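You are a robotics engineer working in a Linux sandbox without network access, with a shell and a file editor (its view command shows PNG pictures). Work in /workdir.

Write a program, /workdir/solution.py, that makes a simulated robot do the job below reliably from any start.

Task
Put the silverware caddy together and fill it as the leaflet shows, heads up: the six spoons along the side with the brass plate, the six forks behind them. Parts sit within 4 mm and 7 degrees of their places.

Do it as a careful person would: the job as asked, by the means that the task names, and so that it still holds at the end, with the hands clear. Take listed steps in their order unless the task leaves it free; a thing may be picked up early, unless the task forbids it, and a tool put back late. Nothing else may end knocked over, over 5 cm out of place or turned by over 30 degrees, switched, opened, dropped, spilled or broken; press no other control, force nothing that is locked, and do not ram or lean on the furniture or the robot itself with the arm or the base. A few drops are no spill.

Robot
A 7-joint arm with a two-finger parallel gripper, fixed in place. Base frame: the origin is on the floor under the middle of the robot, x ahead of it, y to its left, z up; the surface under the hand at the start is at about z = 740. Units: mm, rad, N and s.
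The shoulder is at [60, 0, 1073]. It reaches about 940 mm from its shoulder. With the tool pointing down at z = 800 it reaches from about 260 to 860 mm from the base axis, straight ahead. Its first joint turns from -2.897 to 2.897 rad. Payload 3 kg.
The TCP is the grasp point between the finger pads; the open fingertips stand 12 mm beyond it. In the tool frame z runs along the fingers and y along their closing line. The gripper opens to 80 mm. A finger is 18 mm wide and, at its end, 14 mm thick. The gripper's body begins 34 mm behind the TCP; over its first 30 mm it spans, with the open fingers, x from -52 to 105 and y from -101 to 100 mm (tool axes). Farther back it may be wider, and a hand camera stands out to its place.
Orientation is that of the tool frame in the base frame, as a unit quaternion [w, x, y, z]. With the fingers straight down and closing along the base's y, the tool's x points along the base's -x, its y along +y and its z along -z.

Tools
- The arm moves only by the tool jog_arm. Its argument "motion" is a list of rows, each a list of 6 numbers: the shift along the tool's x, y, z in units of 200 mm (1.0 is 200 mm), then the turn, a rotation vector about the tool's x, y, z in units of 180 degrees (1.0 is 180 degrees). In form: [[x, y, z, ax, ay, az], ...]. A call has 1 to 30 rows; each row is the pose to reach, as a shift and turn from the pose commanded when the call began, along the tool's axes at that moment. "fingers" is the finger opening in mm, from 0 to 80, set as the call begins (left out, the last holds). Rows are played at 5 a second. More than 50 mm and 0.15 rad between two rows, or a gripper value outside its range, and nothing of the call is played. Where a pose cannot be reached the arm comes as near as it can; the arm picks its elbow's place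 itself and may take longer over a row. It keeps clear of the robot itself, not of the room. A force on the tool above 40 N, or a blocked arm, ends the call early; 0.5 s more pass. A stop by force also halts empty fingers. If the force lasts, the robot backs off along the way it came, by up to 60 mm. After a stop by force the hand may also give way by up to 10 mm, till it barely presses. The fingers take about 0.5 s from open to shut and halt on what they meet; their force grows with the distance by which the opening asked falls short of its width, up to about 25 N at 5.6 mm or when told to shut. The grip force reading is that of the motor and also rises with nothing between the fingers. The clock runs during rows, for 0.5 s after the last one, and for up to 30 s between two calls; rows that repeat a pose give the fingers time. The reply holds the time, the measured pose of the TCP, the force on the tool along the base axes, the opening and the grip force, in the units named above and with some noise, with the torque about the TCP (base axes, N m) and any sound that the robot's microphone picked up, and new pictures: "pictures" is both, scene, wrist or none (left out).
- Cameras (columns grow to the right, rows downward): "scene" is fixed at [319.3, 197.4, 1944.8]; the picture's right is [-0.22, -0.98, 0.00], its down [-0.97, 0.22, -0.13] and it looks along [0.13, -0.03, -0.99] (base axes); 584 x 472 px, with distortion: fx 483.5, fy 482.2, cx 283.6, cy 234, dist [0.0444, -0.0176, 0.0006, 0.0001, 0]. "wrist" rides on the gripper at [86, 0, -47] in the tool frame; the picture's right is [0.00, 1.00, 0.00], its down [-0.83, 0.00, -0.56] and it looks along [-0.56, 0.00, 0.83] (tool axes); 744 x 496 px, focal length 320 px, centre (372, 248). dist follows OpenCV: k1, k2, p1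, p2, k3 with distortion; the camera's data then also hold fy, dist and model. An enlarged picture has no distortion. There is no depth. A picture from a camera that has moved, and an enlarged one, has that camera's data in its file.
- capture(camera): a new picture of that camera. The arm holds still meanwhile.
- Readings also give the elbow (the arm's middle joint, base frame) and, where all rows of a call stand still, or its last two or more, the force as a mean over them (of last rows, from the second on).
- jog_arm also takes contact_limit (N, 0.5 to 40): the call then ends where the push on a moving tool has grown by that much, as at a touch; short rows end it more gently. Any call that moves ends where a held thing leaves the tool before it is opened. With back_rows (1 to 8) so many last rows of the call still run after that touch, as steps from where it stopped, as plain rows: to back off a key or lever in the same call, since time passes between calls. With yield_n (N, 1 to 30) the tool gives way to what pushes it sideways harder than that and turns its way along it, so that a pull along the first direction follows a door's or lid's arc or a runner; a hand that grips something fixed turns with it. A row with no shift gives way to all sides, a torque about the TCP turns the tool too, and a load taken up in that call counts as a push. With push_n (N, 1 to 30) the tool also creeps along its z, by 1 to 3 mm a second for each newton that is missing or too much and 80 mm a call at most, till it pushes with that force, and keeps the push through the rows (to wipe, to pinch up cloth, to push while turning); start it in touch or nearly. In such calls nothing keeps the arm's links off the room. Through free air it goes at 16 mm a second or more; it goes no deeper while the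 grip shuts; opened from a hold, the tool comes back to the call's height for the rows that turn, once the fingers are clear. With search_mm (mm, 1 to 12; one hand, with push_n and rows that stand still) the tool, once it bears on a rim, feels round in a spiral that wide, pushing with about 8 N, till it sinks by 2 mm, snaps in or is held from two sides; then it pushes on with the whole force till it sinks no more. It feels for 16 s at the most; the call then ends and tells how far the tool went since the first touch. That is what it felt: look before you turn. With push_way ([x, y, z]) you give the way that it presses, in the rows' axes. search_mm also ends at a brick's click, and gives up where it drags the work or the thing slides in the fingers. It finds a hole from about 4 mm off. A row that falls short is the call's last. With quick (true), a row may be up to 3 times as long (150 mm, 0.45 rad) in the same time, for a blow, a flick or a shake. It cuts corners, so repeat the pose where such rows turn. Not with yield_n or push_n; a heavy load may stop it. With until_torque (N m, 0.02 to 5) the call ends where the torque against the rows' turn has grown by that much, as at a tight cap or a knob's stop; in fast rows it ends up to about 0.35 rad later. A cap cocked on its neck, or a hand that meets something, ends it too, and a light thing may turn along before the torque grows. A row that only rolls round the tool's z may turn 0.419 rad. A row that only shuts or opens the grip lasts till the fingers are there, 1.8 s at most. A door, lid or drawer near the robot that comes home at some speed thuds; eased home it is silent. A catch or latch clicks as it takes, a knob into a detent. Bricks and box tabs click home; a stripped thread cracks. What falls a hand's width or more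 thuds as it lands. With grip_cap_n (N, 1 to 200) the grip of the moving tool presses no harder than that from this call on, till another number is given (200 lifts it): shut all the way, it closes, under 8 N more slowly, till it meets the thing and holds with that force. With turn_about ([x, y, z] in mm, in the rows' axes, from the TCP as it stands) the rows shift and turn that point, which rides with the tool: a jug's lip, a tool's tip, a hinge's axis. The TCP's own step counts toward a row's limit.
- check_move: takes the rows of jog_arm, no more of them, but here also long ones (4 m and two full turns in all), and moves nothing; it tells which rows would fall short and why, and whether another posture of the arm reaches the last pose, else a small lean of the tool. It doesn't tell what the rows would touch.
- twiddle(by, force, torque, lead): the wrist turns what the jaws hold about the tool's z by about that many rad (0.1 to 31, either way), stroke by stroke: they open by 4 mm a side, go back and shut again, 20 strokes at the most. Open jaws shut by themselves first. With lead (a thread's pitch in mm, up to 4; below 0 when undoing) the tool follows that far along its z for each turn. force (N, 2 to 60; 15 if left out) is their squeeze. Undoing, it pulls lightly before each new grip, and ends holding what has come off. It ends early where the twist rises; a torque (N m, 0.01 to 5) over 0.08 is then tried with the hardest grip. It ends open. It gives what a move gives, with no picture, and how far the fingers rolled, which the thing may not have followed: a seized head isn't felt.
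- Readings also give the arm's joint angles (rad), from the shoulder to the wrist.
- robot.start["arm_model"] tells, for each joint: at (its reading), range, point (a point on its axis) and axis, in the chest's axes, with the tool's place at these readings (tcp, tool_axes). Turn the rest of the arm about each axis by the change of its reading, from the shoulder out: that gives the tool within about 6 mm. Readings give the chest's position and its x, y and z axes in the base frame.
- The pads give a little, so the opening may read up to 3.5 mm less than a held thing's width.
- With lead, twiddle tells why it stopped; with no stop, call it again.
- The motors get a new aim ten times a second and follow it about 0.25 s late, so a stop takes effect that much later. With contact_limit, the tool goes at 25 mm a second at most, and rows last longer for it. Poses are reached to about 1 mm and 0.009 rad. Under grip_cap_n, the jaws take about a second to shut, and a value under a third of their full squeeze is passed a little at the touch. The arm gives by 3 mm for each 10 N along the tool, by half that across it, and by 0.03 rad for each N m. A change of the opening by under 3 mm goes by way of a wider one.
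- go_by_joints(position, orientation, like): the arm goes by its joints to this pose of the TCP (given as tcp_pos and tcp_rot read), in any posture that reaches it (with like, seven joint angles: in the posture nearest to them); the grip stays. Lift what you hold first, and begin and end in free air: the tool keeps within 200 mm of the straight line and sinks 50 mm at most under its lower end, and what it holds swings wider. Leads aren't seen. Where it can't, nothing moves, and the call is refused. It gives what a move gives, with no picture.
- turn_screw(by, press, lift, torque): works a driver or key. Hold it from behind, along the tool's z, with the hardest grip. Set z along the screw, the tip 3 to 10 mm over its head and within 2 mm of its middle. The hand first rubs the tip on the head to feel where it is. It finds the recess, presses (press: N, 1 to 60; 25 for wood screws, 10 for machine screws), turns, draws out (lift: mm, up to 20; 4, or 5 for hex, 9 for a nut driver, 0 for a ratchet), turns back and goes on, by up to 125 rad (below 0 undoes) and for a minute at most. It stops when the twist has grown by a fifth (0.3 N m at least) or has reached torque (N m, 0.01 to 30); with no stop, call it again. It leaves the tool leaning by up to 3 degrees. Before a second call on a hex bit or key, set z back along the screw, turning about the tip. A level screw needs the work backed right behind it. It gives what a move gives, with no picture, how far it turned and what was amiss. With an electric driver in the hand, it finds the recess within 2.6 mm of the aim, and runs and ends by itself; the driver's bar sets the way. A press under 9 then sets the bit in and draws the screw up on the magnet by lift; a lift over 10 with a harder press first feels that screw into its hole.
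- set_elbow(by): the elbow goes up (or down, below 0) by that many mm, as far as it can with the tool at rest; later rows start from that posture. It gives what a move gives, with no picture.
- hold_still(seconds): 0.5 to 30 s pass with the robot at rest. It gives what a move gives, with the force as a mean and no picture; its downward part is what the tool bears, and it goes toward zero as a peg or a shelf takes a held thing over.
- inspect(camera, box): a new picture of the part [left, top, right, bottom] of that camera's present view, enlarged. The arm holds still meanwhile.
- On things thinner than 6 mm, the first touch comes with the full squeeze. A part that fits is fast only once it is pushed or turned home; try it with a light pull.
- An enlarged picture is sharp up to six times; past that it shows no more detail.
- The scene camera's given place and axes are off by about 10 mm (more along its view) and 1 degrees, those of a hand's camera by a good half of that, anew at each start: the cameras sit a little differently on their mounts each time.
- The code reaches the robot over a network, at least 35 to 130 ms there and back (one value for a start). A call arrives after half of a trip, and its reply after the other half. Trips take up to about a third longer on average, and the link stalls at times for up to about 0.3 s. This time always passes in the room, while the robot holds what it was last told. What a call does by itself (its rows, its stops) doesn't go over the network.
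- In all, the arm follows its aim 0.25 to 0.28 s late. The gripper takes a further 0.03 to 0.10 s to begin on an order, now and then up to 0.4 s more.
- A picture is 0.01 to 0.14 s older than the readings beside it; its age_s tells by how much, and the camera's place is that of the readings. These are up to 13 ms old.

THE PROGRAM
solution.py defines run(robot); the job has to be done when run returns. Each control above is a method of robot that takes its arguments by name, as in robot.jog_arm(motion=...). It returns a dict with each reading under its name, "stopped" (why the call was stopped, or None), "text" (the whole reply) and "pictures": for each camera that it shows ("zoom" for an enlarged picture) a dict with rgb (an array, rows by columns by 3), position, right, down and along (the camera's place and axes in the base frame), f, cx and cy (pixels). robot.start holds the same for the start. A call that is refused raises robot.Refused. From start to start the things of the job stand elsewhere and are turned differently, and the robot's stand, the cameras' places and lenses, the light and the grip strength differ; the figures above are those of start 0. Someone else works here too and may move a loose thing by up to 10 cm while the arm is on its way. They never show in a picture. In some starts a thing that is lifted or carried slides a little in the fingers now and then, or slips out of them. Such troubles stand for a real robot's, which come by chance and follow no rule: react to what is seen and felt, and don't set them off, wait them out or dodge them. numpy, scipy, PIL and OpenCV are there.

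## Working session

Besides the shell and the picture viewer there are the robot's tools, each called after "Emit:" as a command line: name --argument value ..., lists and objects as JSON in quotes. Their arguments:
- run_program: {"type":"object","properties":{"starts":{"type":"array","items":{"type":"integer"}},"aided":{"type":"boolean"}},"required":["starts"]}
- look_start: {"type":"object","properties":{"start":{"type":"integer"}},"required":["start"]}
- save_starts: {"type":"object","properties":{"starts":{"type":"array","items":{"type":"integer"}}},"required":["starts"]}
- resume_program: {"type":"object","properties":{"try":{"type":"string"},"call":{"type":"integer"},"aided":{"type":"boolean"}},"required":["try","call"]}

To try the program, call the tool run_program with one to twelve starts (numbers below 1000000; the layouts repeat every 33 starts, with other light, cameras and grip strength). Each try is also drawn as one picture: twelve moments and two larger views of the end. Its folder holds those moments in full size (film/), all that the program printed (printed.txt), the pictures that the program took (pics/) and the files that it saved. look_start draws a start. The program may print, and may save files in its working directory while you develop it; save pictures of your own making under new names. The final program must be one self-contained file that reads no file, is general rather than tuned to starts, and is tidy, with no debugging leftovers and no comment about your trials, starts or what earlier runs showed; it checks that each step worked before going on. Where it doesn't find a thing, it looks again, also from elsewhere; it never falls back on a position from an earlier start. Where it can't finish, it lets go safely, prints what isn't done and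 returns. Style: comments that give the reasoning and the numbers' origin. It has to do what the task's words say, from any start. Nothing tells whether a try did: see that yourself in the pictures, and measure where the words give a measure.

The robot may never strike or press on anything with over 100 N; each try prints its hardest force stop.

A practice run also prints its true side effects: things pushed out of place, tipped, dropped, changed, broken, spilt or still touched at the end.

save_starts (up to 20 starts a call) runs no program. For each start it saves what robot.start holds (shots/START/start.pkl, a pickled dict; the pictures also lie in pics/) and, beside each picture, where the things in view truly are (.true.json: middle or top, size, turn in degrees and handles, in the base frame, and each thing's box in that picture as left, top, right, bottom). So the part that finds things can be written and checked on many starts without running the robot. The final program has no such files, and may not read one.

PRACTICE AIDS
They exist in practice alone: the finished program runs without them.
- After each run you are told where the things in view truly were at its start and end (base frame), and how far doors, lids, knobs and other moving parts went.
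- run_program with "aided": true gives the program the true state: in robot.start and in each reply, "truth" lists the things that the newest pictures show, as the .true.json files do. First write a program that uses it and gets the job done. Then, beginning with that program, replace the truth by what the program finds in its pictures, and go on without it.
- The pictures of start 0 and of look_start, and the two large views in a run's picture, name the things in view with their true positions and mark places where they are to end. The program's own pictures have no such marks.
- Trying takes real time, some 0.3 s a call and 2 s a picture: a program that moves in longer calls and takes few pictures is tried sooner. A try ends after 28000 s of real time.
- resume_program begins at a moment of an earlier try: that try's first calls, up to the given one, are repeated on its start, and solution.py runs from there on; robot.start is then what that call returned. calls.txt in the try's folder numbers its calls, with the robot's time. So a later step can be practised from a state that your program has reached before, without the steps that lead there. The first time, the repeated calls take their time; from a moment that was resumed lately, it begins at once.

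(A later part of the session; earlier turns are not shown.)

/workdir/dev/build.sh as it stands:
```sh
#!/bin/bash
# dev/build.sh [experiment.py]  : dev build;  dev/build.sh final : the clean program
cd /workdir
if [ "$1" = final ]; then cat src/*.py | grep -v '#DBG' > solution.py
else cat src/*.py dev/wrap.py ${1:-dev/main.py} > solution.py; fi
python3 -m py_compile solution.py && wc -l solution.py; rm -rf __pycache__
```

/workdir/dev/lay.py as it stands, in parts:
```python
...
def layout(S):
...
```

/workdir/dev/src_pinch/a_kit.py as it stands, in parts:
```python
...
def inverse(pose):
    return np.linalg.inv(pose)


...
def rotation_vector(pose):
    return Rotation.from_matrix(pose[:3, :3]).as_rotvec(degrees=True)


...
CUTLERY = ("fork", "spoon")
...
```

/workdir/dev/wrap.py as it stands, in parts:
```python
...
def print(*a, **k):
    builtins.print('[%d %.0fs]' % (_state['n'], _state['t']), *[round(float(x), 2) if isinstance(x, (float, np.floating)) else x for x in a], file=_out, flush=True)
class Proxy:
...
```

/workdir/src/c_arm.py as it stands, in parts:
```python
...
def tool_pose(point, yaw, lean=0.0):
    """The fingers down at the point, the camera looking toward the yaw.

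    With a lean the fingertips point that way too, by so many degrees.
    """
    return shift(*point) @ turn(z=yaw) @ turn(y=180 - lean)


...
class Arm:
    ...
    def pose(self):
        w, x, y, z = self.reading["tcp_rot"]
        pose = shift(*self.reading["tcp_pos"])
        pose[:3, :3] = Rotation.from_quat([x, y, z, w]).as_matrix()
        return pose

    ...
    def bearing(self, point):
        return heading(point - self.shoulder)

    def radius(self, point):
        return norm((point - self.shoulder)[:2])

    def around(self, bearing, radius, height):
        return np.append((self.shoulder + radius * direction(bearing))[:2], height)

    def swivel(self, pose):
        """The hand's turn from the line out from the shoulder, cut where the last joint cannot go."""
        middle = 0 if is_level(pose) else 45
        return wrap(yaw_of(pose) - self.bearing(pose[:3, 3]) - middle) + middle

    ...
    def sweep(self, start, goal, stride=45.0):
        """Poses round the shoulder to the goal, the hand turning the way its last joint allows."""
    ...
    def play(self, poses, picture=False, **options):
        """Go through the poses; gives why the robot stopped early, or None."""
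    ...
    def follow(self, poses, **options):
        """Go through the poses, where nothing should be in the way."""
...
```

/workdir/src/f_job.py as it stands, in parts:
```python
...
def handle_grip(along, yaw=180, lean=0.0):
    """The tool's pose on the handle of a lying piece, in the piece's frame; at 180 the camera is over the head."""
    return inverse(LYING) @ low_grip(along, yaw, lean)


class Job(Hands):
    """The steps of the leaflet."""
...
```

```bash
cd /workdir; cat src/f_job.py
```

```text
# ---------------------------------------------------------------- the job

SOCKET_TO_RAIL = SOCKET_DEPTH + SHOULDER_HEIGHT + RAIL_THICKNESS

# A head is taken by its flat faces this far from the handle's end, which keeps
# the gripper's body 5 mm over the tips of the others. There the faces lean
# toward the hollow side by so many degrees, and the fingers read that opening.
HEAD_HEIGHT = {"fork": 167.0, "spoon": 165.0}
HEAD_SLOPE = {"fork": 11.3, "spoon": 4.4}
HEAD_THICKNESS = {"fork": 5.5, "spoon": 8.0}


def head_grips(kind):
    """The tool's two poses on the head of a standing piece, in the piece's frame."""
    return [shift(z=HEAD_HEIGHT[kind]) @ turn(x=HEAD_SLOPE[kind]) @ tool_pose([0, 0, 0], yaw) for yaw in (0, 180)]


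def handle_grip(along, yaw=180, lean=0.0):
    """The tool's pose on the handle of a lying piece, in the piece's frame; at 180 the camera is over the head."""
    return inverse(LYING) @ low_grip(along, yaw, lean)


class Job(Hands):
    """The steps of the leaflet."""

    def fetch(self, place, awkward=lambda thing: False):
        """Choose a loose part for the place, the handiest and nearest, and measure it afresh."""
        kind, point = place[0], carry(self.base.pose, seat_of(place)[:3, 3])
        while True:
            things = self.search(kind)
            thing = self.find_again(min(things, key=lambda thing: (awkward(thing), norm(thing.middle - point))))
            # From afar a fork may have passed for a spoon.
            if thing.kind == kind:
                return thing

    def choose(self, thing, place, grips, opening, penalty=lambda grip: 0.0):
        """The grip, and the way round in its seat, that leave the hand the most room at both ends of the trip."""
        def merit(option):
            grip, seat = option
            poses = [thing.pose @ grip, self.base.pose @ seat @ grip]
            room = self.room(poses + [raised(pose, 50) for pose in poses], opening, thing)
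            # More than 5 mm of room is no better; then the hand should turn little.
            return min(room, 5) - penalty(grip) - sum(abs(self.arm.swivel(pose) - 20) for pose in poses) / 500

        best = max(itertools.product(grips, [seat_of(place) @ turn(z=way) for way in (0, 180)]), key=merit)
        print("choose", merit(best), best[0][:3, 3], self.arm.swivel(thing.pose @ best[0]), self.arm.swivel(self.base.pose @ best[1] @ best[0]))  #DBG
        if merit(best) < -3:
            raise Trouble(f"there is no room for the hand at the {thing.kind}")
        return best

    def fit_end(self, place):
        end = self.fetch(place)
        # 90 mm up the tree, its tip stays 5 mm short of the gripper's body.
        grip, seat = self.choose(end, place, [tool_pose([0, 0, 90], yaw) for yaw in (0, 180)], 40)
        self.grasp(end, grip, 40, 12)
        self.holders.append(Thing("holder", end.pose))
        self.arm.move(raised(self.arm.aim, TENON + 12), stride=6.0)
        self.press_home(self.bring_over(seat, TENON + 25), TENON)
        self.release(50)
        self.confirm(place)

    def fit_rail(self, place):
        rail = self.fetch(place)
        # Off the middle the hand keeps clear of the ends, but the rail's weight then twists at the grip.
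        grips = [low_grip(x, yaw) for x in range(-99, 100, 11) for yaw in (0, 180)]
        grip, seat = self.choose(rail, place, grips, 42, lambda grip: abs(grip[0, 3]) / 50)
        self.grasp(rail, grip, 42, 30)
        self.arm.move(raised(self.arm.aim, 30), stride=10.0)
        depth = PEG_TOP - SHOULDER_HEIGHT
        self.press_home(self.bring_over(seat, depth + 20), depth)
        self.release(50)
        self.confirm(place)

    def confirm(self, place):
        """See that a part is in its place."""
        thing = Thing(place[0], self.base.pose @ seat_of(place))
        view = self.look_at(thing.middle, 260.0, None, 28, 0)
        before = thing.pose  #DBG
        share, count = fit([view], thing, (1, 1, 0, 0, 0, 0.3), others=self.caddy(), reaches=(3, 2))
        print("confirm", place, share, count, (thing.pose - before)[:3, 3])  #DBG
        self.fitted.append(place)

    # ------------------------------------------------------------ cutlery

    def staging(self, kind, hole, grip):
        """How well a level hand can stand a piece in this hole, and the piece's pose on the base for that.

        The hand comes from the piece's hollow side, so turning the piece in
        its hole chooses the hand's direction.
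        """
        def merit(seat):
            goal = self.base.pose @ seat @ grip
            room = self.room([raised(goal, height) for height in (10, 50, SOCKET_TO_RAIL + 15)], 24)
            return min(room, 8) + min(self.arm.offline(goal), 350) / 50

        seat = max((seat_of((kind, *hole[1:])) @ turn(z=angle) for angle in range(0, 360, 8)), key=merit)
        return merit(seat), seat

    def lifting_grip(self, piece, but=None):
        """The grip with which a lying piece can be stood up, or None if it lies out of reach for that.

        The fingers have to stay above the rail, so they go on the top of the
        handle; and the camera has to end up on top, so it is over the head.
        """
        for along, lean in ((90, 10), (90, 0), (85, 0)):
            pose = piece.pose @ handle_grip(along, lean=lean)
            if self.room([pose, raised(pose, 40)], 24, but or piece) > 1:
                return handle_grip(along, lean=lean)
        return None

    def bring_near(self, piece):
        """Lay a piece down on a place that has been cleared, where the hand can take it up properly.

        Leaning, and nearer to the handle's end, the hand reaches farther.
        The camera would touch the table at a lean of 22 degrees.
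        """
        def ease(grip, pose):
            return min(self.room([pose @ grip, raised(pose @ grip, 40)], 24, piece), 2.5)

        options = itertools.product((80, 50, 20), (0, 180), (0, 10, 20, -15, -30))
        grips = sorted(((2 * ease(handle_grip(*option), piece.pose) - abs(option[2]) / 30 + option[0] / 60, option)
                        for option in options), reverse=True)
        spots = []
        for old in self.vacated:
            along = heading(old.pose[:3, 0 if old.kind == "rail" else 2])
            for way in (along, along + 180):
                end = np.append(old.middle[:2], self.table + HANDLE_RADIUS) - 95 * direction(way)
                spots.append(Thing(piece.kind, lying_pose(end, way)))
        spots.sort(key=lambda spot: norm(spot.middle - piece.middle) + angle_between(spot.pose[:3, 2], piece.pose[:3, 2]))
        outline, points = np.array([[piece.shape.low, piece.shape.high]]), self.obstacles(piece)
        spots = [spot for spot in spots if gap(outline, spot.pose, points) > 10 and self.lifting_grip(spot, piece) is not None]
        for (_, option), spot in itertools.product(grips, spots):
            grip = handle_grip(*option)
            if ease(grip, piece.pose) > 0 and ease(grip, spot.pose) > 2:
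                print("bring near", piece.middle, "to", spot.middle, option)  #DBG
                self.grasp(piece, grip, 24, 2 * HANDLE_RADIUS)
                self.arm.move(raised(self.arm.aim, 25), stride=10.0)
                return self.find_again(self.set_down([spot.pose @ inverse(self.held.pose)]))
        raise Trouble(f"the {piece.kind} cannot be brought within reach")

    def lower_into_hole(self, goal, short):
        """Lower the held piece through the rail until it is so many mm short of the socket's floor."""
        arm = self.arm
        arm.settle(raised(goal, SOCKET_TO_RAIL + 5), 0.7, self.held.pose[:3, 3])
        touched = arm.touch(raised(goal, short), 3.0, 4.0)
        print("in", short, touched, arm.pose[:3, 3] - goal[:3, 3], arm.reading["contact_force"], arm.reading["torque"], np.degrees(arm.reading["joint angles"]).round())  #DBG
        if arm.pose[2, 3] > goal[2, 3] + max(short + 2.5, 6):
            raise Trouble(f"the {self.held.kind} does not go into the hole")

    def stand_up(self, place, hole):
        """Take a lying piece by its handle and stand it in the hole."""
        kind = place[0]
        piece = self.fetch(place, lambda thing: self.lifting_grip(thing) is None)
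        if self.lifting_grip(piece) is None:
            piece = self.bring_near(piece)
        grip = self.lifting_grip(piece)
        if grip is None:
            raise Trouble(f"there is no room for the hand at the {kind}")
        merit, seat = self.staging(kind, hole, grip)
        print("stand", kind, piece.middle, grip[:3, 3], merit, heading(seat[:3, 0]))  #DBG
        self.grasp(piece, grip, 24, 2 * HANDLE_RADIUS)
        self.arm.move(raised(self.arm.aim, 25), stride=10.0)
        goal = self.bring_over(seat, SOCKET_TO_RAIL + 15)
        # The fingers stop 5 mm over the rail, with the handle's end well inside its socket.
        self.lower_into_hole(goal, 93 - carry(inverse(self.held.pose), [0, 0, 6])[2])
        self.release(40)
        self.staged = kind, seat

    def move_over(self, place):
        """Take the piece that was stood up by its head, and set it in its place facing the brass."""
        arm, piece, seat = self.arm, self.caddy()[-1], seat_of(place)

        def merit(grip):
            poses = [piece.pose @ grip, self.base.pose @ seat @ grip]
            return min(min(arm.swivel(pose) - arm.SWIVEL[0], arm.SWIVEL[1] - arm.swivel(pose)) for pose in poses)

        grip = max(head_grips(piece.kind), key=merit)
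        self.grasp(piece, grip, 34, HEAD_THICKNESS[piece.kind])
        print("pinch", merit(grip), arm.reading["contact_force"], arm.reading["torque"], np.degrees(arm.reading["joint angles"]).round())  #DBG
        self.staged = None
        self.look()  #DBG
        arm.move(raised(arm.aim, SOCKET_TO_RAIL + 15), stride=8.0)
        self.lower_into_hole(self.bring_over(seat, SOCKET_TO_RAIL + 15), 1)
        self.release(45, 14)
        self.fitted.append(place)
```

```bash
cd /workdir; cat src/b_see.py
```

```text
# ---------------------------------------------------------------- seeing

# The hand camera in the tool frame as the robot's data give it. It really sits
# up to a centimetre and a degree from there, which calibrate() measures.
NOMINAL_MOUNT = shift(86, 0, -47) @ turn(y=-34.1) @ turn(z=90)

# Added to colour values before a logarithm, so that the grain of nearly black
# pixels does not pass for colour.
BLACK_LEVEL = 12.0


class View:
    """One picture, with the pose that the tool and the fingers had in it."""

    def __init__(self, picture, tool, opening, mount, table):
        self.rgb = np.asarray(picture["rgb"], np.float32)
        self.size = np.array(self.rgb.shape[1::-1])
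        self.focal = picture["f"]
        # The given centre counts from the picture's corner, arrays from the first pixel's middle.
        self.centre = np.array([picture["cx"], picture["cy"]]) - 0.5
        self.tool, self.mount, self.table = tool, mount, table
        side = opening / 2
        self.fingers = [Solid([(x, way * y, z) for x in (-11, 11) for y, z in
                               ((side, 13), (side + 15, 13), (side + 28, -20), (side + 28, -40), (side, -40))],
                              spacing=50) for way in (-1, 1)]

    @property
    def camera(self):
        return self.tool @ self.mount

    def project(self, points):
        local = carry(inverse(self.camera), points)
        return local[..., :2] / np.maximum(local[..., 2:], 1e-3) * self.focal + self.centre

    def onto(self, pixels, height):
        """The points at that height which these pixels show."""
        flat = (np.asarray(pixels, float) - self.centre) / self.focal
        rays = np.concatenate([flat, np.ones_like(flat[..., :1])], -1) @ self.camera[:3, :3].T
        eye = self.camera[:3, 3]
        return eye + rays * (height - eye[2]) / np.minimum(rays[..., 2:], -1e-3)

    def shows(self, points, others=(), border=3):
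        """Which points are in the picture, and behind neither a finger nor one of the others."""
        pixels = self.project(points)
        shown = ((pixels > border) & (pixels < self.size - 1 - border)).all(-1)
        eye = self.camera[:3, 3]
        for pose, solids in [(self.tool, self.fingers)] + [(t.pose, t.shape.solids) for t in others]:
            back = inverse(pose)
            for solid in solids:
                shown[shown] = solid.entry(carry(back, eye), carry(back, points[shown]), 1.5) > 0.97
        return shown

    def distance(self, thing, others=()):
        """How far off a thing is, as the plain camera would have to be; inf if part of it is hidden."""
        if self.shows(thing.points, others).mean() < 0.9:
            return np.inf
        return norm(thing.middle - self.camera[:3, 3]) * 320 / self.focal

    def colours(self, pixels):
        where = np.moveaxis(pixels[..., ::-1], -1, 0)
        return np.stack([map_coordinates(self.rgb[..., c], where, order=1, mode="nearest")
                         for c in range(3)], -1)

    def tint(self, colour):
        """For each pixel, how much it has of that colour."""
        return np.log(cv2.GaussianBlur(self.rgb, (0, 0), 0.8) + BLACK_LEVEL) @ colour.astype(np.float32)

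    def table_tint(self, colour):
        """The tint of the table, which is the bluest large surface in this brown room."""
        coarse = self.rgb[::8, ::8].reshape(-1, 3)
        bright = coarse[coarse[:, 2] >= np.percentile(coarse[:, 2], 80)]
        return np.log(np.median(bright, 0) + BLACK_LEVEL) @ colour


def find_edges(view, pixels, normals, colour, reach):
    """Search along the normals for the step from a colour to its surroundings.

    Without a colour any step will do. Gives its offset in pixels and its
    contrast, as a logarithmic ratio; 0 where there is no step.
    """
    steps = np.arange(-reach - 2, reach + 2.1, 0.5)
    line = pixels[:, None] + normals[:, None] * steps[:, None]
    along = normals[:, None, ::-1] * [1, -1]
    profile = sum(view.colours(line + k * along) for k in (-1, 0, 1)) / 3
    logs = np.log(profile + BLACK_LEVEL)
    slope = norm(profile[:, 1:-5] + profile[:, 2:-4] - profile[:, 4:-2] - profile[:, 5:-1])
    contrast = logs[:, :-6] - logs[:, 6:]
    likeness = 1.0
    if colour is None:
        contrast = norm(contrast) / np.sqrt(3)
    else:
        contrast = (contrast @ np.atleast_2d(colour).T).max(-1, initial=0)
        # A neighbour's edge may be the stronger one, but it has another hue on its inner side.
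        hue = logs[:, :-6] @ WOOD
        likeness = 1 / (1 + ((hue - np.median(hue[:, 0])) / 0.25) ** 2)
    # The contrast helps to choose the edge, but it peaks on the dark side of
    # it; the slope of the plain values places it without that bias.
    chosen = (slope * np.minimum(contrast, 1.0) * likeness).argmax(1)
    near = abs(np.arange(slope.shape[1]) - chosen[:, None]) <= 2
    best = np.clip((slope * near).argmax(1), 1, slope.shape[1] - 2)
    rows = np.arange(len(pixels))
    before, peak, after = (slope[rows, best + k] for k in (-1, 0, 1))
    between = np.clip((before - after) / np.minimum(before - 2 * peak + after, -1e-6), -1, 1) / 4
    return steps[3:-3][best] + between, contrast[rows, best] * (peak >= np.maximum(before, after))


def contour(view, solid, pose):
    """Points and tangents, in the base frame, of a solid's outline in this view."""
    sight = carry(inverse(pose), view.camera[:3, 3]) - solid.points
    on_outline = (sight * solid.first).sum(1) * (sight * solid.second).sum(1) < 0
    return carry(pose, solid.points[on_outline]), solid.tangents[on_outline] @ pose[:3, :3].T


def edge_normals(view, points, tangents):
    """Pixels of points on an edge, and the edge's normal in the picture there."""
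    pixels = view.project(points)
    along = view.project(points + 0.1 * tangents) - pixels
    return pixels, along[:, ::-1] * [1, -1] / np.maximum(norm(along), 1e-9)[:, None]


def measure_edges(view, thing, others, reach):
    """Compare the edges that a thing should show with the picture.

    For each point of its coloured outline and of its rims: the point, how its
    pixel moves along the edge's normal per mm, the offset in pixels of the
    edge that was found, and whether one was found at all.
    """
    back, eye = inverse(thing.pose), view.camera[:3, 3]
    coloured = [solid for solid in thing.shape.solids if solid.colour is not None]
    groups = []
    for solid in coloured:
        points, tangents = contour(view, solid, thing.pose)
        keep = view.shows(points, others)
        for other in thing.shape.solids:
            # A lump of the same colour spoils the outline even from behind.
            if other is not solid:
                entry = other.entry(carry(back, eye), carry(back, points), 1.0 if other in coloured else -0.5)
                keep &= entry > (1e9 if other in coloured else 0.97)
        groups.append((points[keep], tangents[keep], solid))
    # Rims repeat, so they may only take part once the outline has the thing nearly in place.
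    if len(thing.shape.rims) and reach <= 4 and carry(back, eye)[2] > thing.shape.high[2]:
        points = carry(thing.pose, thing.shape.rims[:, 0])
        keep = view.shows(points, others)
        groups.append((points[keep], thing.shape.rims[keep, 1] @ thing.pose[:3, :3].T, None))

    found = [(np.zeros((0, 3)), np.zeros((0, 3)), np.zeros(0), np.zeros(0, bool))]
    for points, tangents, solid in groups:
        if not len(points):
            continue
        pixels, normals = edge_normals(view, points, tangents)
        if solid is None:
            offsets, contrast = find_edges(view, pixels, normals, None, min(reach, 2.5))
        else:
            inward = carry(thing.pose, solid.corners.mean(0)) - points
            inward -= tangents * (inward * tangents).sum(1)[:, None]
            normals *= -np.sign(((view.project(points + 0.01 * inward) - pixels) * normals).sum(1))[:, None]
            offsets, contrast = find_edges(view, pixels, normals, solid.colour, reach)
        rate = np.stack([((view.project(points + 0.01 * axis) - pixels) * normals).sum(1)
                         for axis in np.eye(3)], 1) / 0.01
        # 0.1 is a step of a tenth in brightness or colour, well over the grain.
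        found.append((points, rate, offsets, contrast > 0.1))
    return [np.concatenate(column) for column in zip(*found)]


# How far a fit may move a thing: mm along and degrees about the axes of a frame.
FLAT = (30, 30, 0, 0, 0, 15)
FREE = (15, 15, 15, 8, 8, 8)


def fit(views, thing, freedom=FLAT, frame=None, others=(), reaches=(10, 6, 3, 2), mount_freedom=None):
    """Move a thing until its edges lie on those in the pictures.

    Gives the share of its visible edges that then match, and their number.
    The thing turns about its middle unless a frame is given. With
    mount_freedom the camera's place on the hand is fitted along with it.
    """
    frame = shift(*thing.middle) if frame is None else frame
    spread = np.concatenate([freedom, np.zeros(6) if mount_freedom is None else mount_freedom]).astype(float)
    free = spread > 0
    moved = np.zeros(12)
    others = [other for other in others if other is not thing and norm(other.middle - thing.middle) < 400]
    for reach in reaches:
        rows, offsets = [], []
        for view in views:
            points, rate, offset, found = measure_edges(view, thing, others, reach)
            parts = []
            for sign, axes in ((1, frame), (-1, view.camera)):
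                local, push = carry(inverse(axes), points[found]), sign * rate[found] @ axes[:3, :3]
                parts += [push, np.radians(np.cross(local, push))]
            rows.append(np.hstack(parts)[:, free])
            offsets.append(offset[found])
        rows, offsets = np.vstack(rows), np.concatenate(offsets)
        step = np.zeros(12)
        # Least squares with Cauchy weights that narrow, so that edges of other things drop out.
        for scale in np.geomspace(reach, max(reach / 5, 0.4), 8):
            weight = 1 / (1 + ((offsets - rows @ step[free]) / scale) ** 2)
            normal = rows.T @ (rows * weight[:, None]) + np.diag(spread[free] ** -2)
            step[free] = np.linalg.solve(normal, rows.T @ (offsets * weight) - moved[free] / spread[free] ** 2)
        moved += step
        thing.pose = frame @ twist(step[:6]) @ inverse(frame) @ thing.pose
        for view in views:
            view.mount = view.mount @ twist(step[6:])
    return agreement(views, thing, others)


def agreement(views, thing, others=()):
    """Share of a thing's visible edge points with an edge within 1.5 pixels, and their number."""
    hits = []
    for view in views:
        _, _, offsets, found = measure_edges(view, thing, others, 2.5)
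        hits.append(found & (abs(offsets) < 1.5))
    hits = np.concatenate(hits)
    return (hits.mean() if len(hits) else 0.0), len(hits)


def find_bars(view, colour, height, length, width, least):
    """Places and headings of flat bars of a colour, clearest first.

    The picture is laid out on the level of the bars. A bar has to stand out
    from a strip on each of its four sides by the given least contrast, which
    keeps shadows, the floor and the table's edge from passing for one.
    """
    cell = width / 7 if width < 50 else 5.0
    count = int(900 / cell)
    origin = view.onto(view.centre - [0, 70], height)
    axis = (np.arange(count) - count / 2) * cell
    grid = origin + np.stack(np.broadcast_arrays(axis[None], axis[:, None], 0), -1)
    pixels = view.project(grid).astype(np.float32)
    flat = cv2.remap(view.tint(colour), pixels[..., 0], pixels[..., 1], cv2.INTER_LINEAR)
    known = view.shows(grid.reshape(-1, 3)).reshape(count, count).astype(np.float32)
    long, wide, strip = round(length / cell) | 1, round(width / cell) | 1, 3

    def mean(values, weights, size):
        share = cv2.blur(weights, size)
        return np.where(share > 0.3, cv2.blur(values, size) / np.maximum(share, 0.3), np.nan)

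    def step(strips, extent, way, axis):
        inner, outer = (np.roll(strips, way * ((extent + k * strip) // 2), axis) for k in (-1, 1))
        return inner - outer

    best = np.zeros((count, count), np.float32)
    best_heading = np.zeros_like(best)
    for angle in np.arange(0, 180, min(4, 45 * width / length)):
        matrix = cv2.getRotationMatrix2D((count / 2, count / 2), angle, 1)
        layers = [cv2.warpAffine(image, matrix, (count, count)) for image in (flat * known, known)]
        lengthwise, crosswise = mean(*layers, (long, strip)), mean(*layers, (strip, wide))
        sides = np.minimum(*(step(lengthwise, wide, way, 0) for way in (-1, 1)))
        # A tip that is out of sight counts for the least contrast.
        tips = sum(np.nan_to_num(step(crosswise, long, way, 1), nan=least) for way in (-1, 1))
        score = np.nan_to_num((2 * sides + tips) / 4 * (sides > least / 2))
        score = cv2.warpAffine(score, matrix, (count, count), flags=cv2.WARP_INVERSE_MAP | cv2.INTER_LINEAR)
        best_heading[score > best] = angle
        best = np.maximum(best, score)

    bars = []
    while best.max() > least and len(bars) < 14:
        cell_at = np.unravel_index(best.argmax(), best.shape)
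        pose = shift(*grid[cell_at]) @ turn(z=best_heading[cell_at])
        bars.append(pose)
        local = abs(carry(inverse(pose), grid))
        best[(local[..., 0] < length) & (local[..., 1] < width * 0.9)] = 0
    return bars


def best_fit(views, kind, poses, freedom=FLAT, others=(), reaches=(8, 5, 3, 2), enough=0.85):
    """Fit a part from each first guess in turn; the best result and its agreement."""
    best, best_share = None, -1.0
    for pose in poses:
        thing = Thing(kind, pose)
        share, count = fit(views, thing, freedom, others=others, reaches=reaches)
        share *= count >= 25
        if share > best_share:
            best, best_share = thing, share
        if share >= enough:
            break
    return best, best_share


def distinct(scored):
    """From pairs of agreement and thing, the things, best first and none twice."""
    things = []
    for _, thing in sorted(scored, key=lambda pair: -pair[0]):
        if not any(thing.overlaps(other) for other in things):
            things.append(thing)
    return things


def find_long_part(view, kind, others=(), doubt=0):
    """Bases or rails lying at a height known to within the doubt, best match first.

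    The long sides of a bar are easy to match, but its short ones are easily
    taken for a neighbour's. So it is slid along its length until the holes
    match too.
    """
    shape = SHAPES[kind]
    length, width, height = shape.high - shape.low
    colour = shape.solids[0].colour
    found = []
    for bar in find_bars(view, colour, view.table + height, length, width, 0.25)[:3]:
        guesses = []
        for rise in np.arange(-doubt, doubt + 1, 6):
            thing = Thing(kind, bar @ shift(z=rise - shape.high[2]))
            fit([view], thing, (0, 30, 0, 0, 0, 15), thing.pose, others, reaches=(12, 6))
            guesses += [thing.pose @ shift(x) for x in np.arange(-36, 37, 3)]
        guesses.sort(key=lambda pose: -agreement([view], Thing(kind, pose), others)[0])
        freedom = (5, 5, 8, 1, 1, 2) if doubt else FLAT
        thing, share = best_fit([view], kind, guesses[:3], freedom, others, reaches=(4, 3, 2))
        if share > 0.7:
            thing.distance = view.distance(thing, others)
            found.append((share, thing))
            if kind == "base":
                break
    return distinct(found)


def find_ends(view, others=()):
    """Ends that stand in a holder or lie on the table.

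    From straight above an end is a thin strip that gives its place only roughly.
    """
    green = (view.tint(GREEN) > view.table_tint(GREEN) + 0.13).astype(np.uint8)
    green = cv2.morphologyEx(green, cv2.MORPH_OPEN, np.ones((3, 3)))
    for other in others:
        if other.kind == "end":
            green[cv2.dilate(silhouette(view, other.pose), np.ones((7, 7))) > 0] = 0
    # Seen from above, the pegs cut the strip in three.
    count, labels, stats, centres = cv2.connectedComponentsWithStats(
        cv2.morphologyEx(green, cv2.MORPH_CLOSE, np.ones((11, 11))))
    centroid = np.array([0, 0, 36.0])       # of the end's green face
    found = []
    for blob in np.flatnonzero(stats[:, cv2.CC_STAT_AREA] > 300)[1:]:
        mask = labels == blob

        def overlap(pose):
            drawn = silhouette(view, pose) > 0
            return np.count_nonzero(mask & drawn) / np.count_nonzero(mask | drawn)

        standing = shift(*view.onto(centres[blob], view.table + HOLDER_HEIGHT + centroid[2]))
        lying = shift(*view.onto(centres[blob], view.table + 6))
        guesses = ([standing @ turn(z=a) @ shift(*-centroid) for a in range(0, 180, 10)]
                   + [lying @ turn(z=a) @ turn(x=90) @ shift(*-centroid) for a in range(0, 360, 15)])
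        guesses.sort(key=overlap, reverse=True)
        if overlap(guesses[0]) < 0.35:
            continue
        thing, share = best_fit([view], "end", guesses[:5], others=others, reaches=(14, 10, 6, 4, 3, 2), enough=0.8)
        thing.scores = np.array([share, overlap(guesses[0]), overlap(thing.pose)])  #DBG
        if share > 0.7 and overlap(thing.pose) > 0.6:
            thing.distance = view.distance(thing, others)
        else:
            thing.pose = guesses[0]
        found.append((share, thing))
    return distinct(found)


def silhouette(view, pose):
    """The pixels that the green body of an end at this pose covers."""
    drawn = np.zeros(view.rgb.shape[:2], np.uint8)
    for solid in END.solids:
        if solid.colour is not None:
            pixels = np.clip(view.project(carry(pose, solid.corners)), -5000, 5000)
            cv2.fillConvexPoly(drawn, cv2.convexHull(pixels.round().astype(np.int32)), 1)
    return drawn


def lying_pose(point, angle):
    """Cutlery lying hollow side up, with its handle's end at the point and its head toward the angle."""
    return shift(*point) @ turn(z=angle - 90) @ turn(x=-90)


def find_cutlery(view, others=()):
    """Forks and spoons lying on the table."""
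    found = []
    for bar in find_bars(view, RED, view.table + HANDLE_RADIUS, HANDLE_LENGTH, 2 * HANDLE_RADIUS, 0.35):
        way = heading(bar[:3, 0])
        thing = Thing("fork", lying_pose(carry(bar, [-HANDLE_LENGTH / 2, 0, 0]), way))
        share, count = fit([view], thing, frame=shift(*bar[:3, 3]), others=others, reaches=(6, 4, 3, 2))
        if share < 0.7 or count < 60:
            continue
        about = shift(*carry(thing.pose, [0, 0, HANDLE_LENGTH / 2]))
        ways = [Thing("spoon", pose) for pose in (thing.pose, about @ turn(z=180) @ inverse(about) @ thing.pose)]
        steel = [steel_edges(view, way, others) for way in ways]
        thing = ways[int(np.argmax(steel))]
        thing.scores = np.array(steel + [tines(view, thing.pose)])  #DBG
        thing.distance = view.distance(thing, others)
        # From 250 mm, tines give over 0.12 and a bowl's gleam under 0.06; both fade with distance.
        if tines(view, thing.pose) > 18 / min(thing.distance, 450):
            thing.kind = "fork"
        found.append(thing)
    return found


def steel_edges(view, thing, others):
    """How clearly the picture shows the ferrule and the neck of this piece, from 0 to 1."""
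    shares = []
    for solid in STEM[1:]:
        points, tangents = contour(view, solid, thing.pose)
        keep = view.shows(points, others) & (abs(tangents @ thing.pose[:3, 2]) > 0.8)
        if keep.sum() < 4:
            shares.append(0.25)     # between bare table and steel
            continue
        offsets, contrast = find_edges(view, *edge_normals(view, points[keep], tangents[keep]), None, 2.5)
        shares.append(np.mean(np.minimum(contrast / 0.3, 1) * (abs(offsets) < 1.8)))
    return np.mean(shares)


def tines(view, pose):
    """Strength of stripes 6.3 mm apart, as a fork's tines are, across the head of this piece."""
    across, along = np.arange(-11, 11.1, 0.5), np.arange(157, 178, 2)
    grid = np.stack(np.broadcast_arrays(across[None], 0, along[:, None]), -1)
    logs = np.log(view.colours(view.project(carry(pose, grid))).mean(-1) + BLACK_LEVEL)
    window = np.hanning(len(across))
    logs -= (logs @ window / window.sum())[:, None]
    return 2 * np.mean(abs(logs @ (window * np.exp(2j * np.pi * across / 6.3)))) / window.sum()
```

```bash
cd /workdir; cat dev/sim.py dev/lay.py dev/off.py dev/show.py; ls runs shots | head -80
```

```text
__name__='x'
exec(open('/workdir/dev/lay.py').read())
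_p=print
for S in map(int,sys.argv[1:]):
    j=layout(S); out=[]; t0=time.time()
    print=lambda *a:None
    for place in PLACES[:4]:
        k=place[0]; t=[t for t in j.loose if t.kind==k][0]; j.loose.remove(t); j.fitted.append(place)
        if k=='end': j.holders.append(Thing('holder',t.pose))
        else: j.vacated.append(t)
    holes=[p for p in PLACES[4:] if abs(p[1])>100]
    ms=[j.staging('spoon',h,handle_grip(90)) for h in holes]; out.append(str([(round(m,1),round(heading(s[:3,0]))) for m,s in ms]))
    hole=max(holes,key=lambda h:j.staging('spoon',h,handle_grip(90))[0]-j.arm.radius(carry(j.base.pose,[*h[1:],0]))/100)
    for place in [p for p in PLACES[4:] if p!=hole]+[hole]:
        k=place[0]; point=carry(j.base.pose,seat_of(place)[:3,3]); th=[t for t in j.loose if t.kind==k]
        if th:
            t=min(th,key=lambda t:(j.lifting_grip(t) is None,norm(t.middle-point))); g=j.lifting_grip(t); o=k[0]
            if g is None:
                def fake(piece,grip,*a): raise KeyError(grip[2,3])
                j.grasp=fake
                try: j.bring_near(t)
                except KeyError as e: o+='>%.0f'%e.args[0]
                except Trouble: o+='FAIL'
                g=handle_grip(90)
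            j.loose.remove(t); j.vacated.append(t)
        else: o='-'
        m,s=j.staging(k,hole,g)
        hg=[min(j.arm.slack(raised(j.base.pose@q@h,r)) if j.arm.reaches(j.base.pose@q@h,-99) else -999 for q in (s,seat_of(place)) for r in (0,91)) for h in head_grips(k)]
        out.append(o+':%.0f/%.0f/%.0f'%(m,heading(s[:3,0]),max(hg))); j.fitted.append(place)
    _p(S,'%.0fs'%(time.time()-t0),' '.join(out))
exec(open('/workdir/dev/off.py').read())
import json
class Fake:
    def __init__(s,st): s.start=st
def layout(S):
    st=pickle.load(open(f'/workdir/shots/{S}/start.pkl','rb')); T={}
    for f in glob.glob(f'/workdir/shots/{S}/**/*.true.json',recursive=True):
        t=json.load(open(f)); t=t['things'] if isinstance(t,dict) else t
        for x in t: T[(x['name'],tuple(x['centre']))]=x
    j=Job(Fake(st))
    for x in T.values():
        k=x['name'].split()[-1]; c=np.array(x['centre'],float)
        if k=='base': j.base=Thing(k,shift(*c+[0,0,13])@turn(z=x['yaw']))
        elif k=='end': j.loose.append(Thing(k,shift(*c-[0,0,52])@turn(z=x['yaw'])))
        elif k=='rail': j.loose.append(Thing(k,shift(*c-[0,0,6])@turn(z=x['yaw'])))
        elif k in CUTLERY: j.loose.append(Thing(k,lying_pose(np.append(c[:2],747.5)-direction(x['yaw']+90)*(95 if k=='fork' else 92.5),x['yaw']+90)))
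    return j
if __name__=='__main__' and len(sys.argv)==1:
    ims=[]
    for S in range(12):
        j=layout(S); a=j.arm; b=a.bearing(j.base.middle); K=inverse(shift(*a.shoulder)@turn(z=b))
        im=np.full((270,500,3),255,np.uint8); P=lambda p:tuple((np.array([250,400])-carry(K,p)[[1,0]]*0.38).astype(int).tolist())
        for r in (747,790,853): cv2.circle(im,(250,400),int(r*.38),(200,200,200))
        for t in j.things():
            for s in t.shape.solids: cv2.fillConvexPoly(im,cv2.convexHull(np.array([P(p) for p in carry(t.pose,s.corners)])),{'fork':(0,150,150),'spoon':(200,0,200),'base':(60,60,60),'end':(0,150,0),'rail':(200,150,50)}[t.kind])
        cv2.putText(im,str(S),(4,14),0,.5,(255,0,0)); ims.append(im)
        print(S,[sum(t.kind==k for t in j.loose) for k in ('end','rail','fork','spoon')],'base r %.0f yaw %.0f'%(a.radius(j.base.middle),wrap(heading(j.base.pose[:3,1])-b)),'handle r',sorted(int(a.radius(carry(t.pose,[0,0,20]))) for t in j.loose if t.kind in CUTLERY)[-3:],'shoulder z %.0f'%a.shoulder[2])
    sheet(ims,3)
# offline helpers: loads the source parts into one namespace
import glob,pickle,sys,time
import numpy as np
for f in sorted(glob.glob('/workdir/src/*.py')): exec(compile(open(f).read(),f,'exec'))
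np.set_printoptions(precision=2,suppress=True,linewidth=170)
def tpose(r):
    w,x,y,z=r['tcp_rot']; T=shift(*r['tcp_pos']); T[:3,:3]=Rotation.from_quat([x,y,z,w]).as_matrix(); return T
def loadlog(run): return pickle.load(open(f'/workdir/runs/{run}/log.pkl','rb'))
def wviews(L,mount=None): return [View(r['pictures']['wrist'],tpose(r),r['width'],NOMINAL_MOUNT if mount is None else mount,740) for r in L if 'tcp_pos' in r and 'wrist' in r.get('pictures',{})]
def alltruth(L):
    d={}
    for r in L:
        t=r.get('truth',[]); t=t['things'] if isinstance(t,dict) else t
        for x in t: d[(x['name'],tuple(x['centre']))]=x
    return list(d.values())
def draw(view,things,scale=1,label=None):
    im=cv2.resize(np.clip(view.rgb,0,255).astype(np.uint8),None,fx=scale,fy=scale,interpolation=cv2.INTER_CUBIC)
    for t in things:
        P=[contour(view,s,t.pose)[0] for s in t.shape.solids]+[carry(t.pose,t.shape.rims[:,0])]
        col={'fork':(0,255,255),'spoon':(255,0,255)}.get(t.kind,(255,255,0))
        for p in view.project(np.vstack(P)):
            if abs(p).max()<3000: cv2.circle(im,tuple(int(round(v*16)) for v in (p+.5)*scale-.5),8,col,-1,cv2.LINE_AA,4)
    if label: cv2.putText(im,label,(4,14),0,.5,(0,255,0),1)
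    return im
def sheet(ims,cols,name='/workdir/dev/m.png',scale=1):
    h=max(i.shape[0] for i in ims); w=max(i.shape[1] for i in ims)
    W=np.zeros((h*((len(ims)+cols-1)//cols),w*cols,3),np.uint8)
    for k,i in enumerate(ims): W[(k//cols)*h:(k//cols)*h+i.shape[0],(k%cols)*w:(k%cols)*w+i.shape[1]]=i
    cv2.imwrite(name,cv2.resize(W,None,fx=scale,fy=scale,interpolation=cv2.INTER_AREA)[...,::-1])
def loadview(run,n):
    d=pickle.load(open(f'/workdir/runs/{run}/views/{int(n):04d}.pkl','rb'))
    v=View(dict(d['picture'],rgb=cv2.imdecode(d['png'],1)[...,::-1]),d['tool'],d['opening'],d['mount'],d['table'])
    v.things=[Thing(*t) for t in d['things']]; v.load=[Thing(*t) for t in d['load']]; v.truth=d['truth']; v.n=int(n); return v
def viewlist(run): return sorted(int(f[-8:-4]) for f in glob.glob(f'/workdir/runs/{run}/views/*.pkl'))
# show.py run cols scale n1 n2 ... (prefix n with ~ for no overlay)
exec(open('/workdir/dev/off.py').read())
run=sys.argv[1]; ims=[]
for a in sys.argv[4:]:
    if ':' in a: run,a=a.split(':')
    v=loadview(run,a.lstrip('~')); ims.append(draw(v,[] if a[0]=='~' else v.things+v.load,label=run+' '+a))
sheet(ims,int(sys.argv[2]),scale=float(sys.argv[3]))
runs:
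002_start1
003_start0
004_start0
005_start0
006_start0
007_start0
007_start11
007_start41
007_start6
007_start7
007_start9
008_start0
009_start0
009_start11
009_start2
010_start0
010_start11
010_start6
011_start0
012_start0
012_start33
013_start1
013_start4
014_start1
014_start11
014_start2
015_start1
015_start3
016_start1
016_start3
017_start1

shots:
0
1
10
11
2
3
4
5
6
7
8
9
```

View /workdir/start0/pics/000_scene.png

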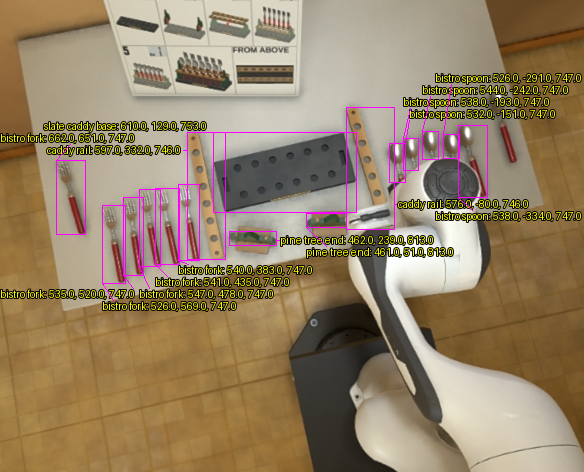

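```bash
cd /workdir; cat > dev/t11.py <<'E'
__name__='x'
exec(open('/workdir/dev/lay.py').read())
for S in range(12):
    j=layout(S); a=j.arm; o=[]
    for t in sorted([t for t in j.loose if t.kind in CUTLERY],key=lambda t:a.bearing(t.middle)):
        p=t.pose@handle_grip(90)
        o.append('%s%.0f/%.0f'%(t.kind[0],(a.swivel(p)-45)%360+45,a.radius(p[:3,3])))
    print(S,' '.join(o))
E
python3 dev/t11.py
cat > dev/e10.py <<'E'
def run(robot):
    robot=Proxy(robot); b=Job(robot); a=b.arm
    try:
        for r in (600,720):
            prev=None
            for sw in (0,120,180,200,210,220,230,240,250,200,180,90,0):
                poses=[]
                s0=a.swivel(a.aim) if prev is None else prev
                if prev is None: a.follow(a.sweep(a.aim,tool_pose(a.around(0,r,930),0)))
                else:
                    n=int(abs(sw-s0)/8)+1
                    a.play([tool_pose(a.around(0,r,930),s0+(sw-s0)*k/n) for k in range(1,n+1)]+[tool_pose(a.around(0,r,930),sw)]*2)
                prev=sw
                m=inverse(a.aim)@a.pose
                print(r,sw,m[:3,3],rotation_vector(m),np.degrees(a.reading['joint angles']).round(),a.reading['elbow'],a.reading['stopped'])
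            r_=robot.set_elbow(by=100.); print(r_['text'][:600])
        print(robot.check_move(motion=[[0,0,0,0,0,-0.6],[0,0,0,0,0,-1.2],[0,0,0,0,0,0.6]]))
    except Exception: print(traceback.format_exc())
E
dev/build.sh dev/e10.py
```

```text
0 s216/581 s212/547 s207/539 s203/513 s196/493 f140/610 f139/645 f135/679 f139/883 f130/701 f130/732
1 s224/662 s218/629 s215/609 s213/577 s205/587 f149/577 f147/591 f143/622 f139/639 f139/677 f137/755
2 s219/739 s213/710 s210/694 s209/665 s203/638 f151/666 f154/711 f148/704 f143/727 f144/753 f143/805
3 s218/670 s212/640 s209/626 s207/598 s200/576 f152/645 f147/662 f143/691 f138/709 f139/772 f151/803
4 s221/700 s216/669 s212/651 s211/621 s210/594 f154/609 f151/635 f146/662 f141/678 f137/809 f140/689
5 s219/739 s212/710 s210/694 s209/665 s202/641 f155/665 f153/678 f148/705 f145/707 f144/753 f133/790
6 s217/600 s210/572 s207/558 s204/532 s196/512 f144/628 f144/658 f136/675 f132/708 f123/834 f133/749
7 s219/739 s212/710 s210/694 s209/665 s202/641 f153/650 f153/678 f148/705 f143/718 f144/753 f155/819
8 s219/739 s212/710 s210/694 s208/660 s202/635 f149/640 f153/678 f148/705 f143/718 f142/775 f124/811
9 s220/629 s214/599 s211/583 s209/553 s201/529 f148/587 f144/625 f140/653 f133/659 f140/820 f136/711
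10 s217/600 s210/572 s207/558 s204/532 s196/512 f139/614 f141/653 f137/686 f132/708 f133/749 f119/841
11 s227/625 s221/592 s218/570 s216/535 s209/507 f146/531 f146/551 f140/582 f138/608 f137/748 f135/628
1532 solution.py
```

Emit:
run_program --starts '[1]'

```text
start 1: the program ran to its end; ended at 62 s after 29 calls; force stops 0; side effects: none; picture: runs/018_start1/film.png
truly, at the start (base frame, mm): slate caddy base middle [483.0, 418.0, 753.0], turned -45.0 degrees; pine tree end middle [307.0, 408.0, 813.0], turned -50.0 degrees; pine tree end middle [395.0, 299.0, 813.0], turned -28.0 degrees; caddy rail middle [295.0, 544.0, 746.0], turned 45.0 degrees; caddy rail middle [593.0, 251.0, 746.0], turned 45.0 degrees; bistro fork middle [227.0, 557.0, 747.0], turned -47.0 degrees; bistro fork middle [182.0, 582.0, 747.0], turned -45.0 degrees; bistro fork middle [155.0, 619.0, 747.0], turned -45.0 degrees; bistro fork middle [116.0, 640.0, 747.0], turned -46.0 degrees; bistro fork middle [85.0, 680.0, 747.0], turned -43.0 degrees; bistro fork middle [41.0, 758.0, 747.0], turned -41.0 degrees; bistro spoon middle [614.0, 201.0, 747.0], turned -45.0 degrees; bistro spoon middle [623.0, 138.0, 747.0], turned -43.0 degrees; bistro spoon middle [662.0, 108.0, 747.0], turned -45.0 degrees; bistro spoon middle [688.0, 64.0, 747.0], turned -46.0 degrees; bistro spoon middle [723.0, 39.0, 747.0], turned -43.0 degrees
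truly, at the end (base frame, mm): slate caddy base middle [483.0, 418.0, 753.0], turned -45.0 degrees; pine tree end middle [307.0, 408.0, 813.0], turned -50.0 degrees; pine tree end middle [395.0, 299.0, 813.0], turned -28.0 degrees; caddy rail middle [295.0, 544.0, 746.0], turned 45.0 degrees; caddy rail middle [593.0, 251.0, 746.0], turned 45.0 degrees; bistro fork middle [227.0, 557.0, 747.0], turned -47.0 degrees; bistro fork middle [182.0, 582.0, 747.0], turned -45.0 degrees; bistro fork middle [155.0, 619.0, 747.0], turned -45.0 degrees; bistro fork middle [116.0, 640.0, 747.0], turned -46.0 degrees; bistro fork middle [85.0, 680.0, 747.0], turned -43.0 degrees; bistro fork middle [41.0, 758.0, 747.0], turned -41.0 degrees; bistro spoon middle [614.0, 201.0, 747.0], turned -45.0 degrees; bistro spoon middle [623.0, 138.0, 747.0], turned -43.0 degrees; bistro spoon middle [662.0, 108.0, 747.0], turned -45.0 degrees; bistro spoon middle [688.0, 64.0, 747.0], turned -46.0 degrees; bistro spoon middle [723.0, 39.0, 747.0], turned -43.0 degrees
```

```bash
cd /workdir; cat runs/018_start1/out.txt
```

```text
[1 3s] 600 0 [ 0.85 -0.35  0.3 ] [-0.06  0.06 -0.06] [ 14.  19. -15. 116.   7.  46.  -5.] [239.3, 20.5, 1344.9] None
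[2 7s] 600 120 [ 0.3  -1.33 -0.3 ] [-0.04  0.16 -0.1 ] [  -0.   19.    0.  115.   -0.   46. -120.] [239.8, 0.2, 1347.6] None
[3 10s] 600 180 [ 1.1 -0.8 -0.5] [0.   0.   0.23] [  -9.   19.    9.  115.   -4.   46. -177.] [242.5, -15.6, 1345.7] None
[4 12s] 600 200 [ 1.09 -0.35 -0.8 ] [-0.11 -0.02  0.19] [ -12.   19.   12.  115.   -6.   46. -196.] [238.0, -18.0, 1344.7] None
[5 13s] 600 210 [ 1.27 -0.19 -1.1 ] [-0.11 -0.03 -0.02] [ -13.   19.   14.  115.   -6.   46. -206.] [241.8, -21.9, 1345.3] None
[6 14s] 600 220 [ 1.66  0.35 -0.8 ] [-0.22 -0.08  0.27] [ -32.   22.   34.  115.  -17.   47. -208.] [240.2, -58.0, 1337.7] None
[7 16s] 600 230 [ 0.81  0.5  -0.5 ] [-0.05  0.1  -0.05] [ -51.   31.   55.  114.  -32.   52. -209.] [241.5, -113.8, 1322.8] None
[8 17s] 600 240 [ 0.19  0.12 -0.6 ] [-0.2  -0.11 -0.1 ] [ -62.   45.   70.  112.  -50.   61. -209.] [241.0, -177.6, 1277.3] None
[9 19s] 600 250 [-0.32  0.86 -0.9 ] [0.  0.  0.2] [ -68.   75.   89.  109.  -76.   85. -209.] [254.3, -250.1, 1155.8] None
[10 21s] 600 200 [ 1.82 -0.61 -0.5 ] [-0.02  0.11 -0.04] [ -67.   71.   87.  110.  -73.   81. -159.] [252.6, -247.0, 1173.4] None
[11 23s] 600 180 [ 1.  -0.4 -0.6] [-0.11  0.11  0.23] [ -67.   69.   86.  110.  -72.   80. -140.] [249.8, -243.8, 1178.3] None
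[12 26s] 600 90 [-0.2 -1.4 -0.2] [0.08 0.24 0.16] [-66.  61.  81. 110. -65.  73. -52.] [249.4, -225.4, 1216.0] None
[13 30s] 600 0 [-0.9  0.5 -0.6] [ 0.11  0.23 -0.23] [-64.  50.  74. 111. -55.  65.  33.] [244.1, -193.5, 1259.7] None
[14 32s] time: 32.1
tcp_pos: [661.6, 0.6, 930.8]
tcp_rot: [0.0, -0.002, 1.0, 0.0]
contact_force: [0.6, 0.7, 0.6]
torque: [-0.05, 0.02, -0.02]
width: 79.6
grip_force: 0.0
joint angles: [-0.335, 0.349, 0.353, 2.007, -0.164, 0.812, 0.108]
elbow: [238.4, -33.2, 1342.4]
chest position: [0.2, -0.2, 1073.1]
chest axes: [[1.0, 0.0, 0.0], [0.0, 1.0, 0.0001], [0.0, -0.0001, 1.0]]
[15 33s] 720 0 [-0.55  1.5   0.25] [ 0.06  0.   -0.06] [-13.  40.  17.  82. -13.  59.   7.] [322.7, -33.5, 1265.7] None
[16 38s] 720 120 [ 0.97  0.33 -0.9 ] [0.16 0.04 0.1 ] [ -28.   45.   37.   82.  -29.   63. -105.] [323.9, -80.1, 1249.5] None
[17 40s] 720 180 [ 0.6  1.7 -0.5] [ 0.11  0.23 -0.11] [ -34.   49.   47.   81.  -38.   65. -161.] [324.7, -101.6, 1238.6] None
[18 42s] 720 200 [ 0.04  1.93 -0.3 ] [0.05 0.36 0.08] [ -35.   51.   50.   81.  -40.   66. -180.] [323.8, -111.2, 1232.9] None
[19 44s] 720 210 [ 0.11  1.22 -0.7 ] [-0.22 -0.06  0.2 ] [ -36.   51.   51.   81.  -41.   67. -189.] [324.6, -109.4, 1230.2] None
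[20 45s] 720 220 [-0.04  1.14 -0.6 ] [-0.22 -0.08  0.27] [ -36.   52.   52.   81.  -42.   68. -199.] [323.7, -114.9, 1228.9] None
[21 46s] 720 230 [-0.56  1.51 -0.8 ] [-0.31 -0.15  0.1 ] [ -37.   53.   53.   81.  -43.   68. -209.] [325.3, -117.6, 1224.3] None
[22 48s] 720 240 [-1.58  1.26 -0.8 ] [-0.21  0.14 -0.  ] [ -47.   88.   96.   78.  -89.   96. -209.] [335.8, -176.4, 1095.8] None
[23 49s] 720 250 [-1.59  0.9  -0.9 ] [-0.23  0.12 10.  ] [ -47.   87.   96.   78.  -89.   96. -209.] [335.8, -176.4, 1095.8] None
[24 52s] 720 200 [-0.33  0.62  0.  ] [-0.11 -0.02 10.02] [ -47.   81.   89.   78.  -81.   91. -159.] [332.3, -173.3, 1124.1] None
[25 53s] 720 180 [0.5 1.2 0.4] [-0.11  0.   10.21] [ -47.   81.   88.   78.  -81.   90. -139.] [331.8, -172.4, 1123.2] None
[26 57s] 720 90 [ 1.2 -0.8 -0.4] [-0.24  0.08 10.23] [-47.  77.  84.  78. -76.  88. -50.] [333.6, -167.6, 1135.0] None
[27 60s] 720 0 [-0.4 -1.7 -0.7] [ 0.11 -0.11 10.21] [-47.  74.  81.  78. -73.  85.  40.] [332.4, -165.0, 1147.7] None
[28 62s] time: 61.8
tcp_pos: [780.8, -1.4, 930.8]
tcp_rot: [0.001, 0.088, 0.996, -0.001]
contact_force: [0.6, -0.2, 0.2]
torque: [0.04, 0.03, -0.03]
width: 79.6
grip_force: 0.0
joint angles: [-0.565, 0.846, 0.785, 1.415, -0.627, 1.136, 0.49]
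elbow: [321.0, -95.2, 1241.1]
chest position: [0.2, -0.1, 1073.1]
chest axes: [[1.0, 0.0, 0.0], [0.0, 1.0, 0.0], [0.0, 0.0, 1.0]]
[29 62s] {'stopped': None, 'text': 'every row is in reach', 'every row is in reach': '', 'pictures': {}}
```

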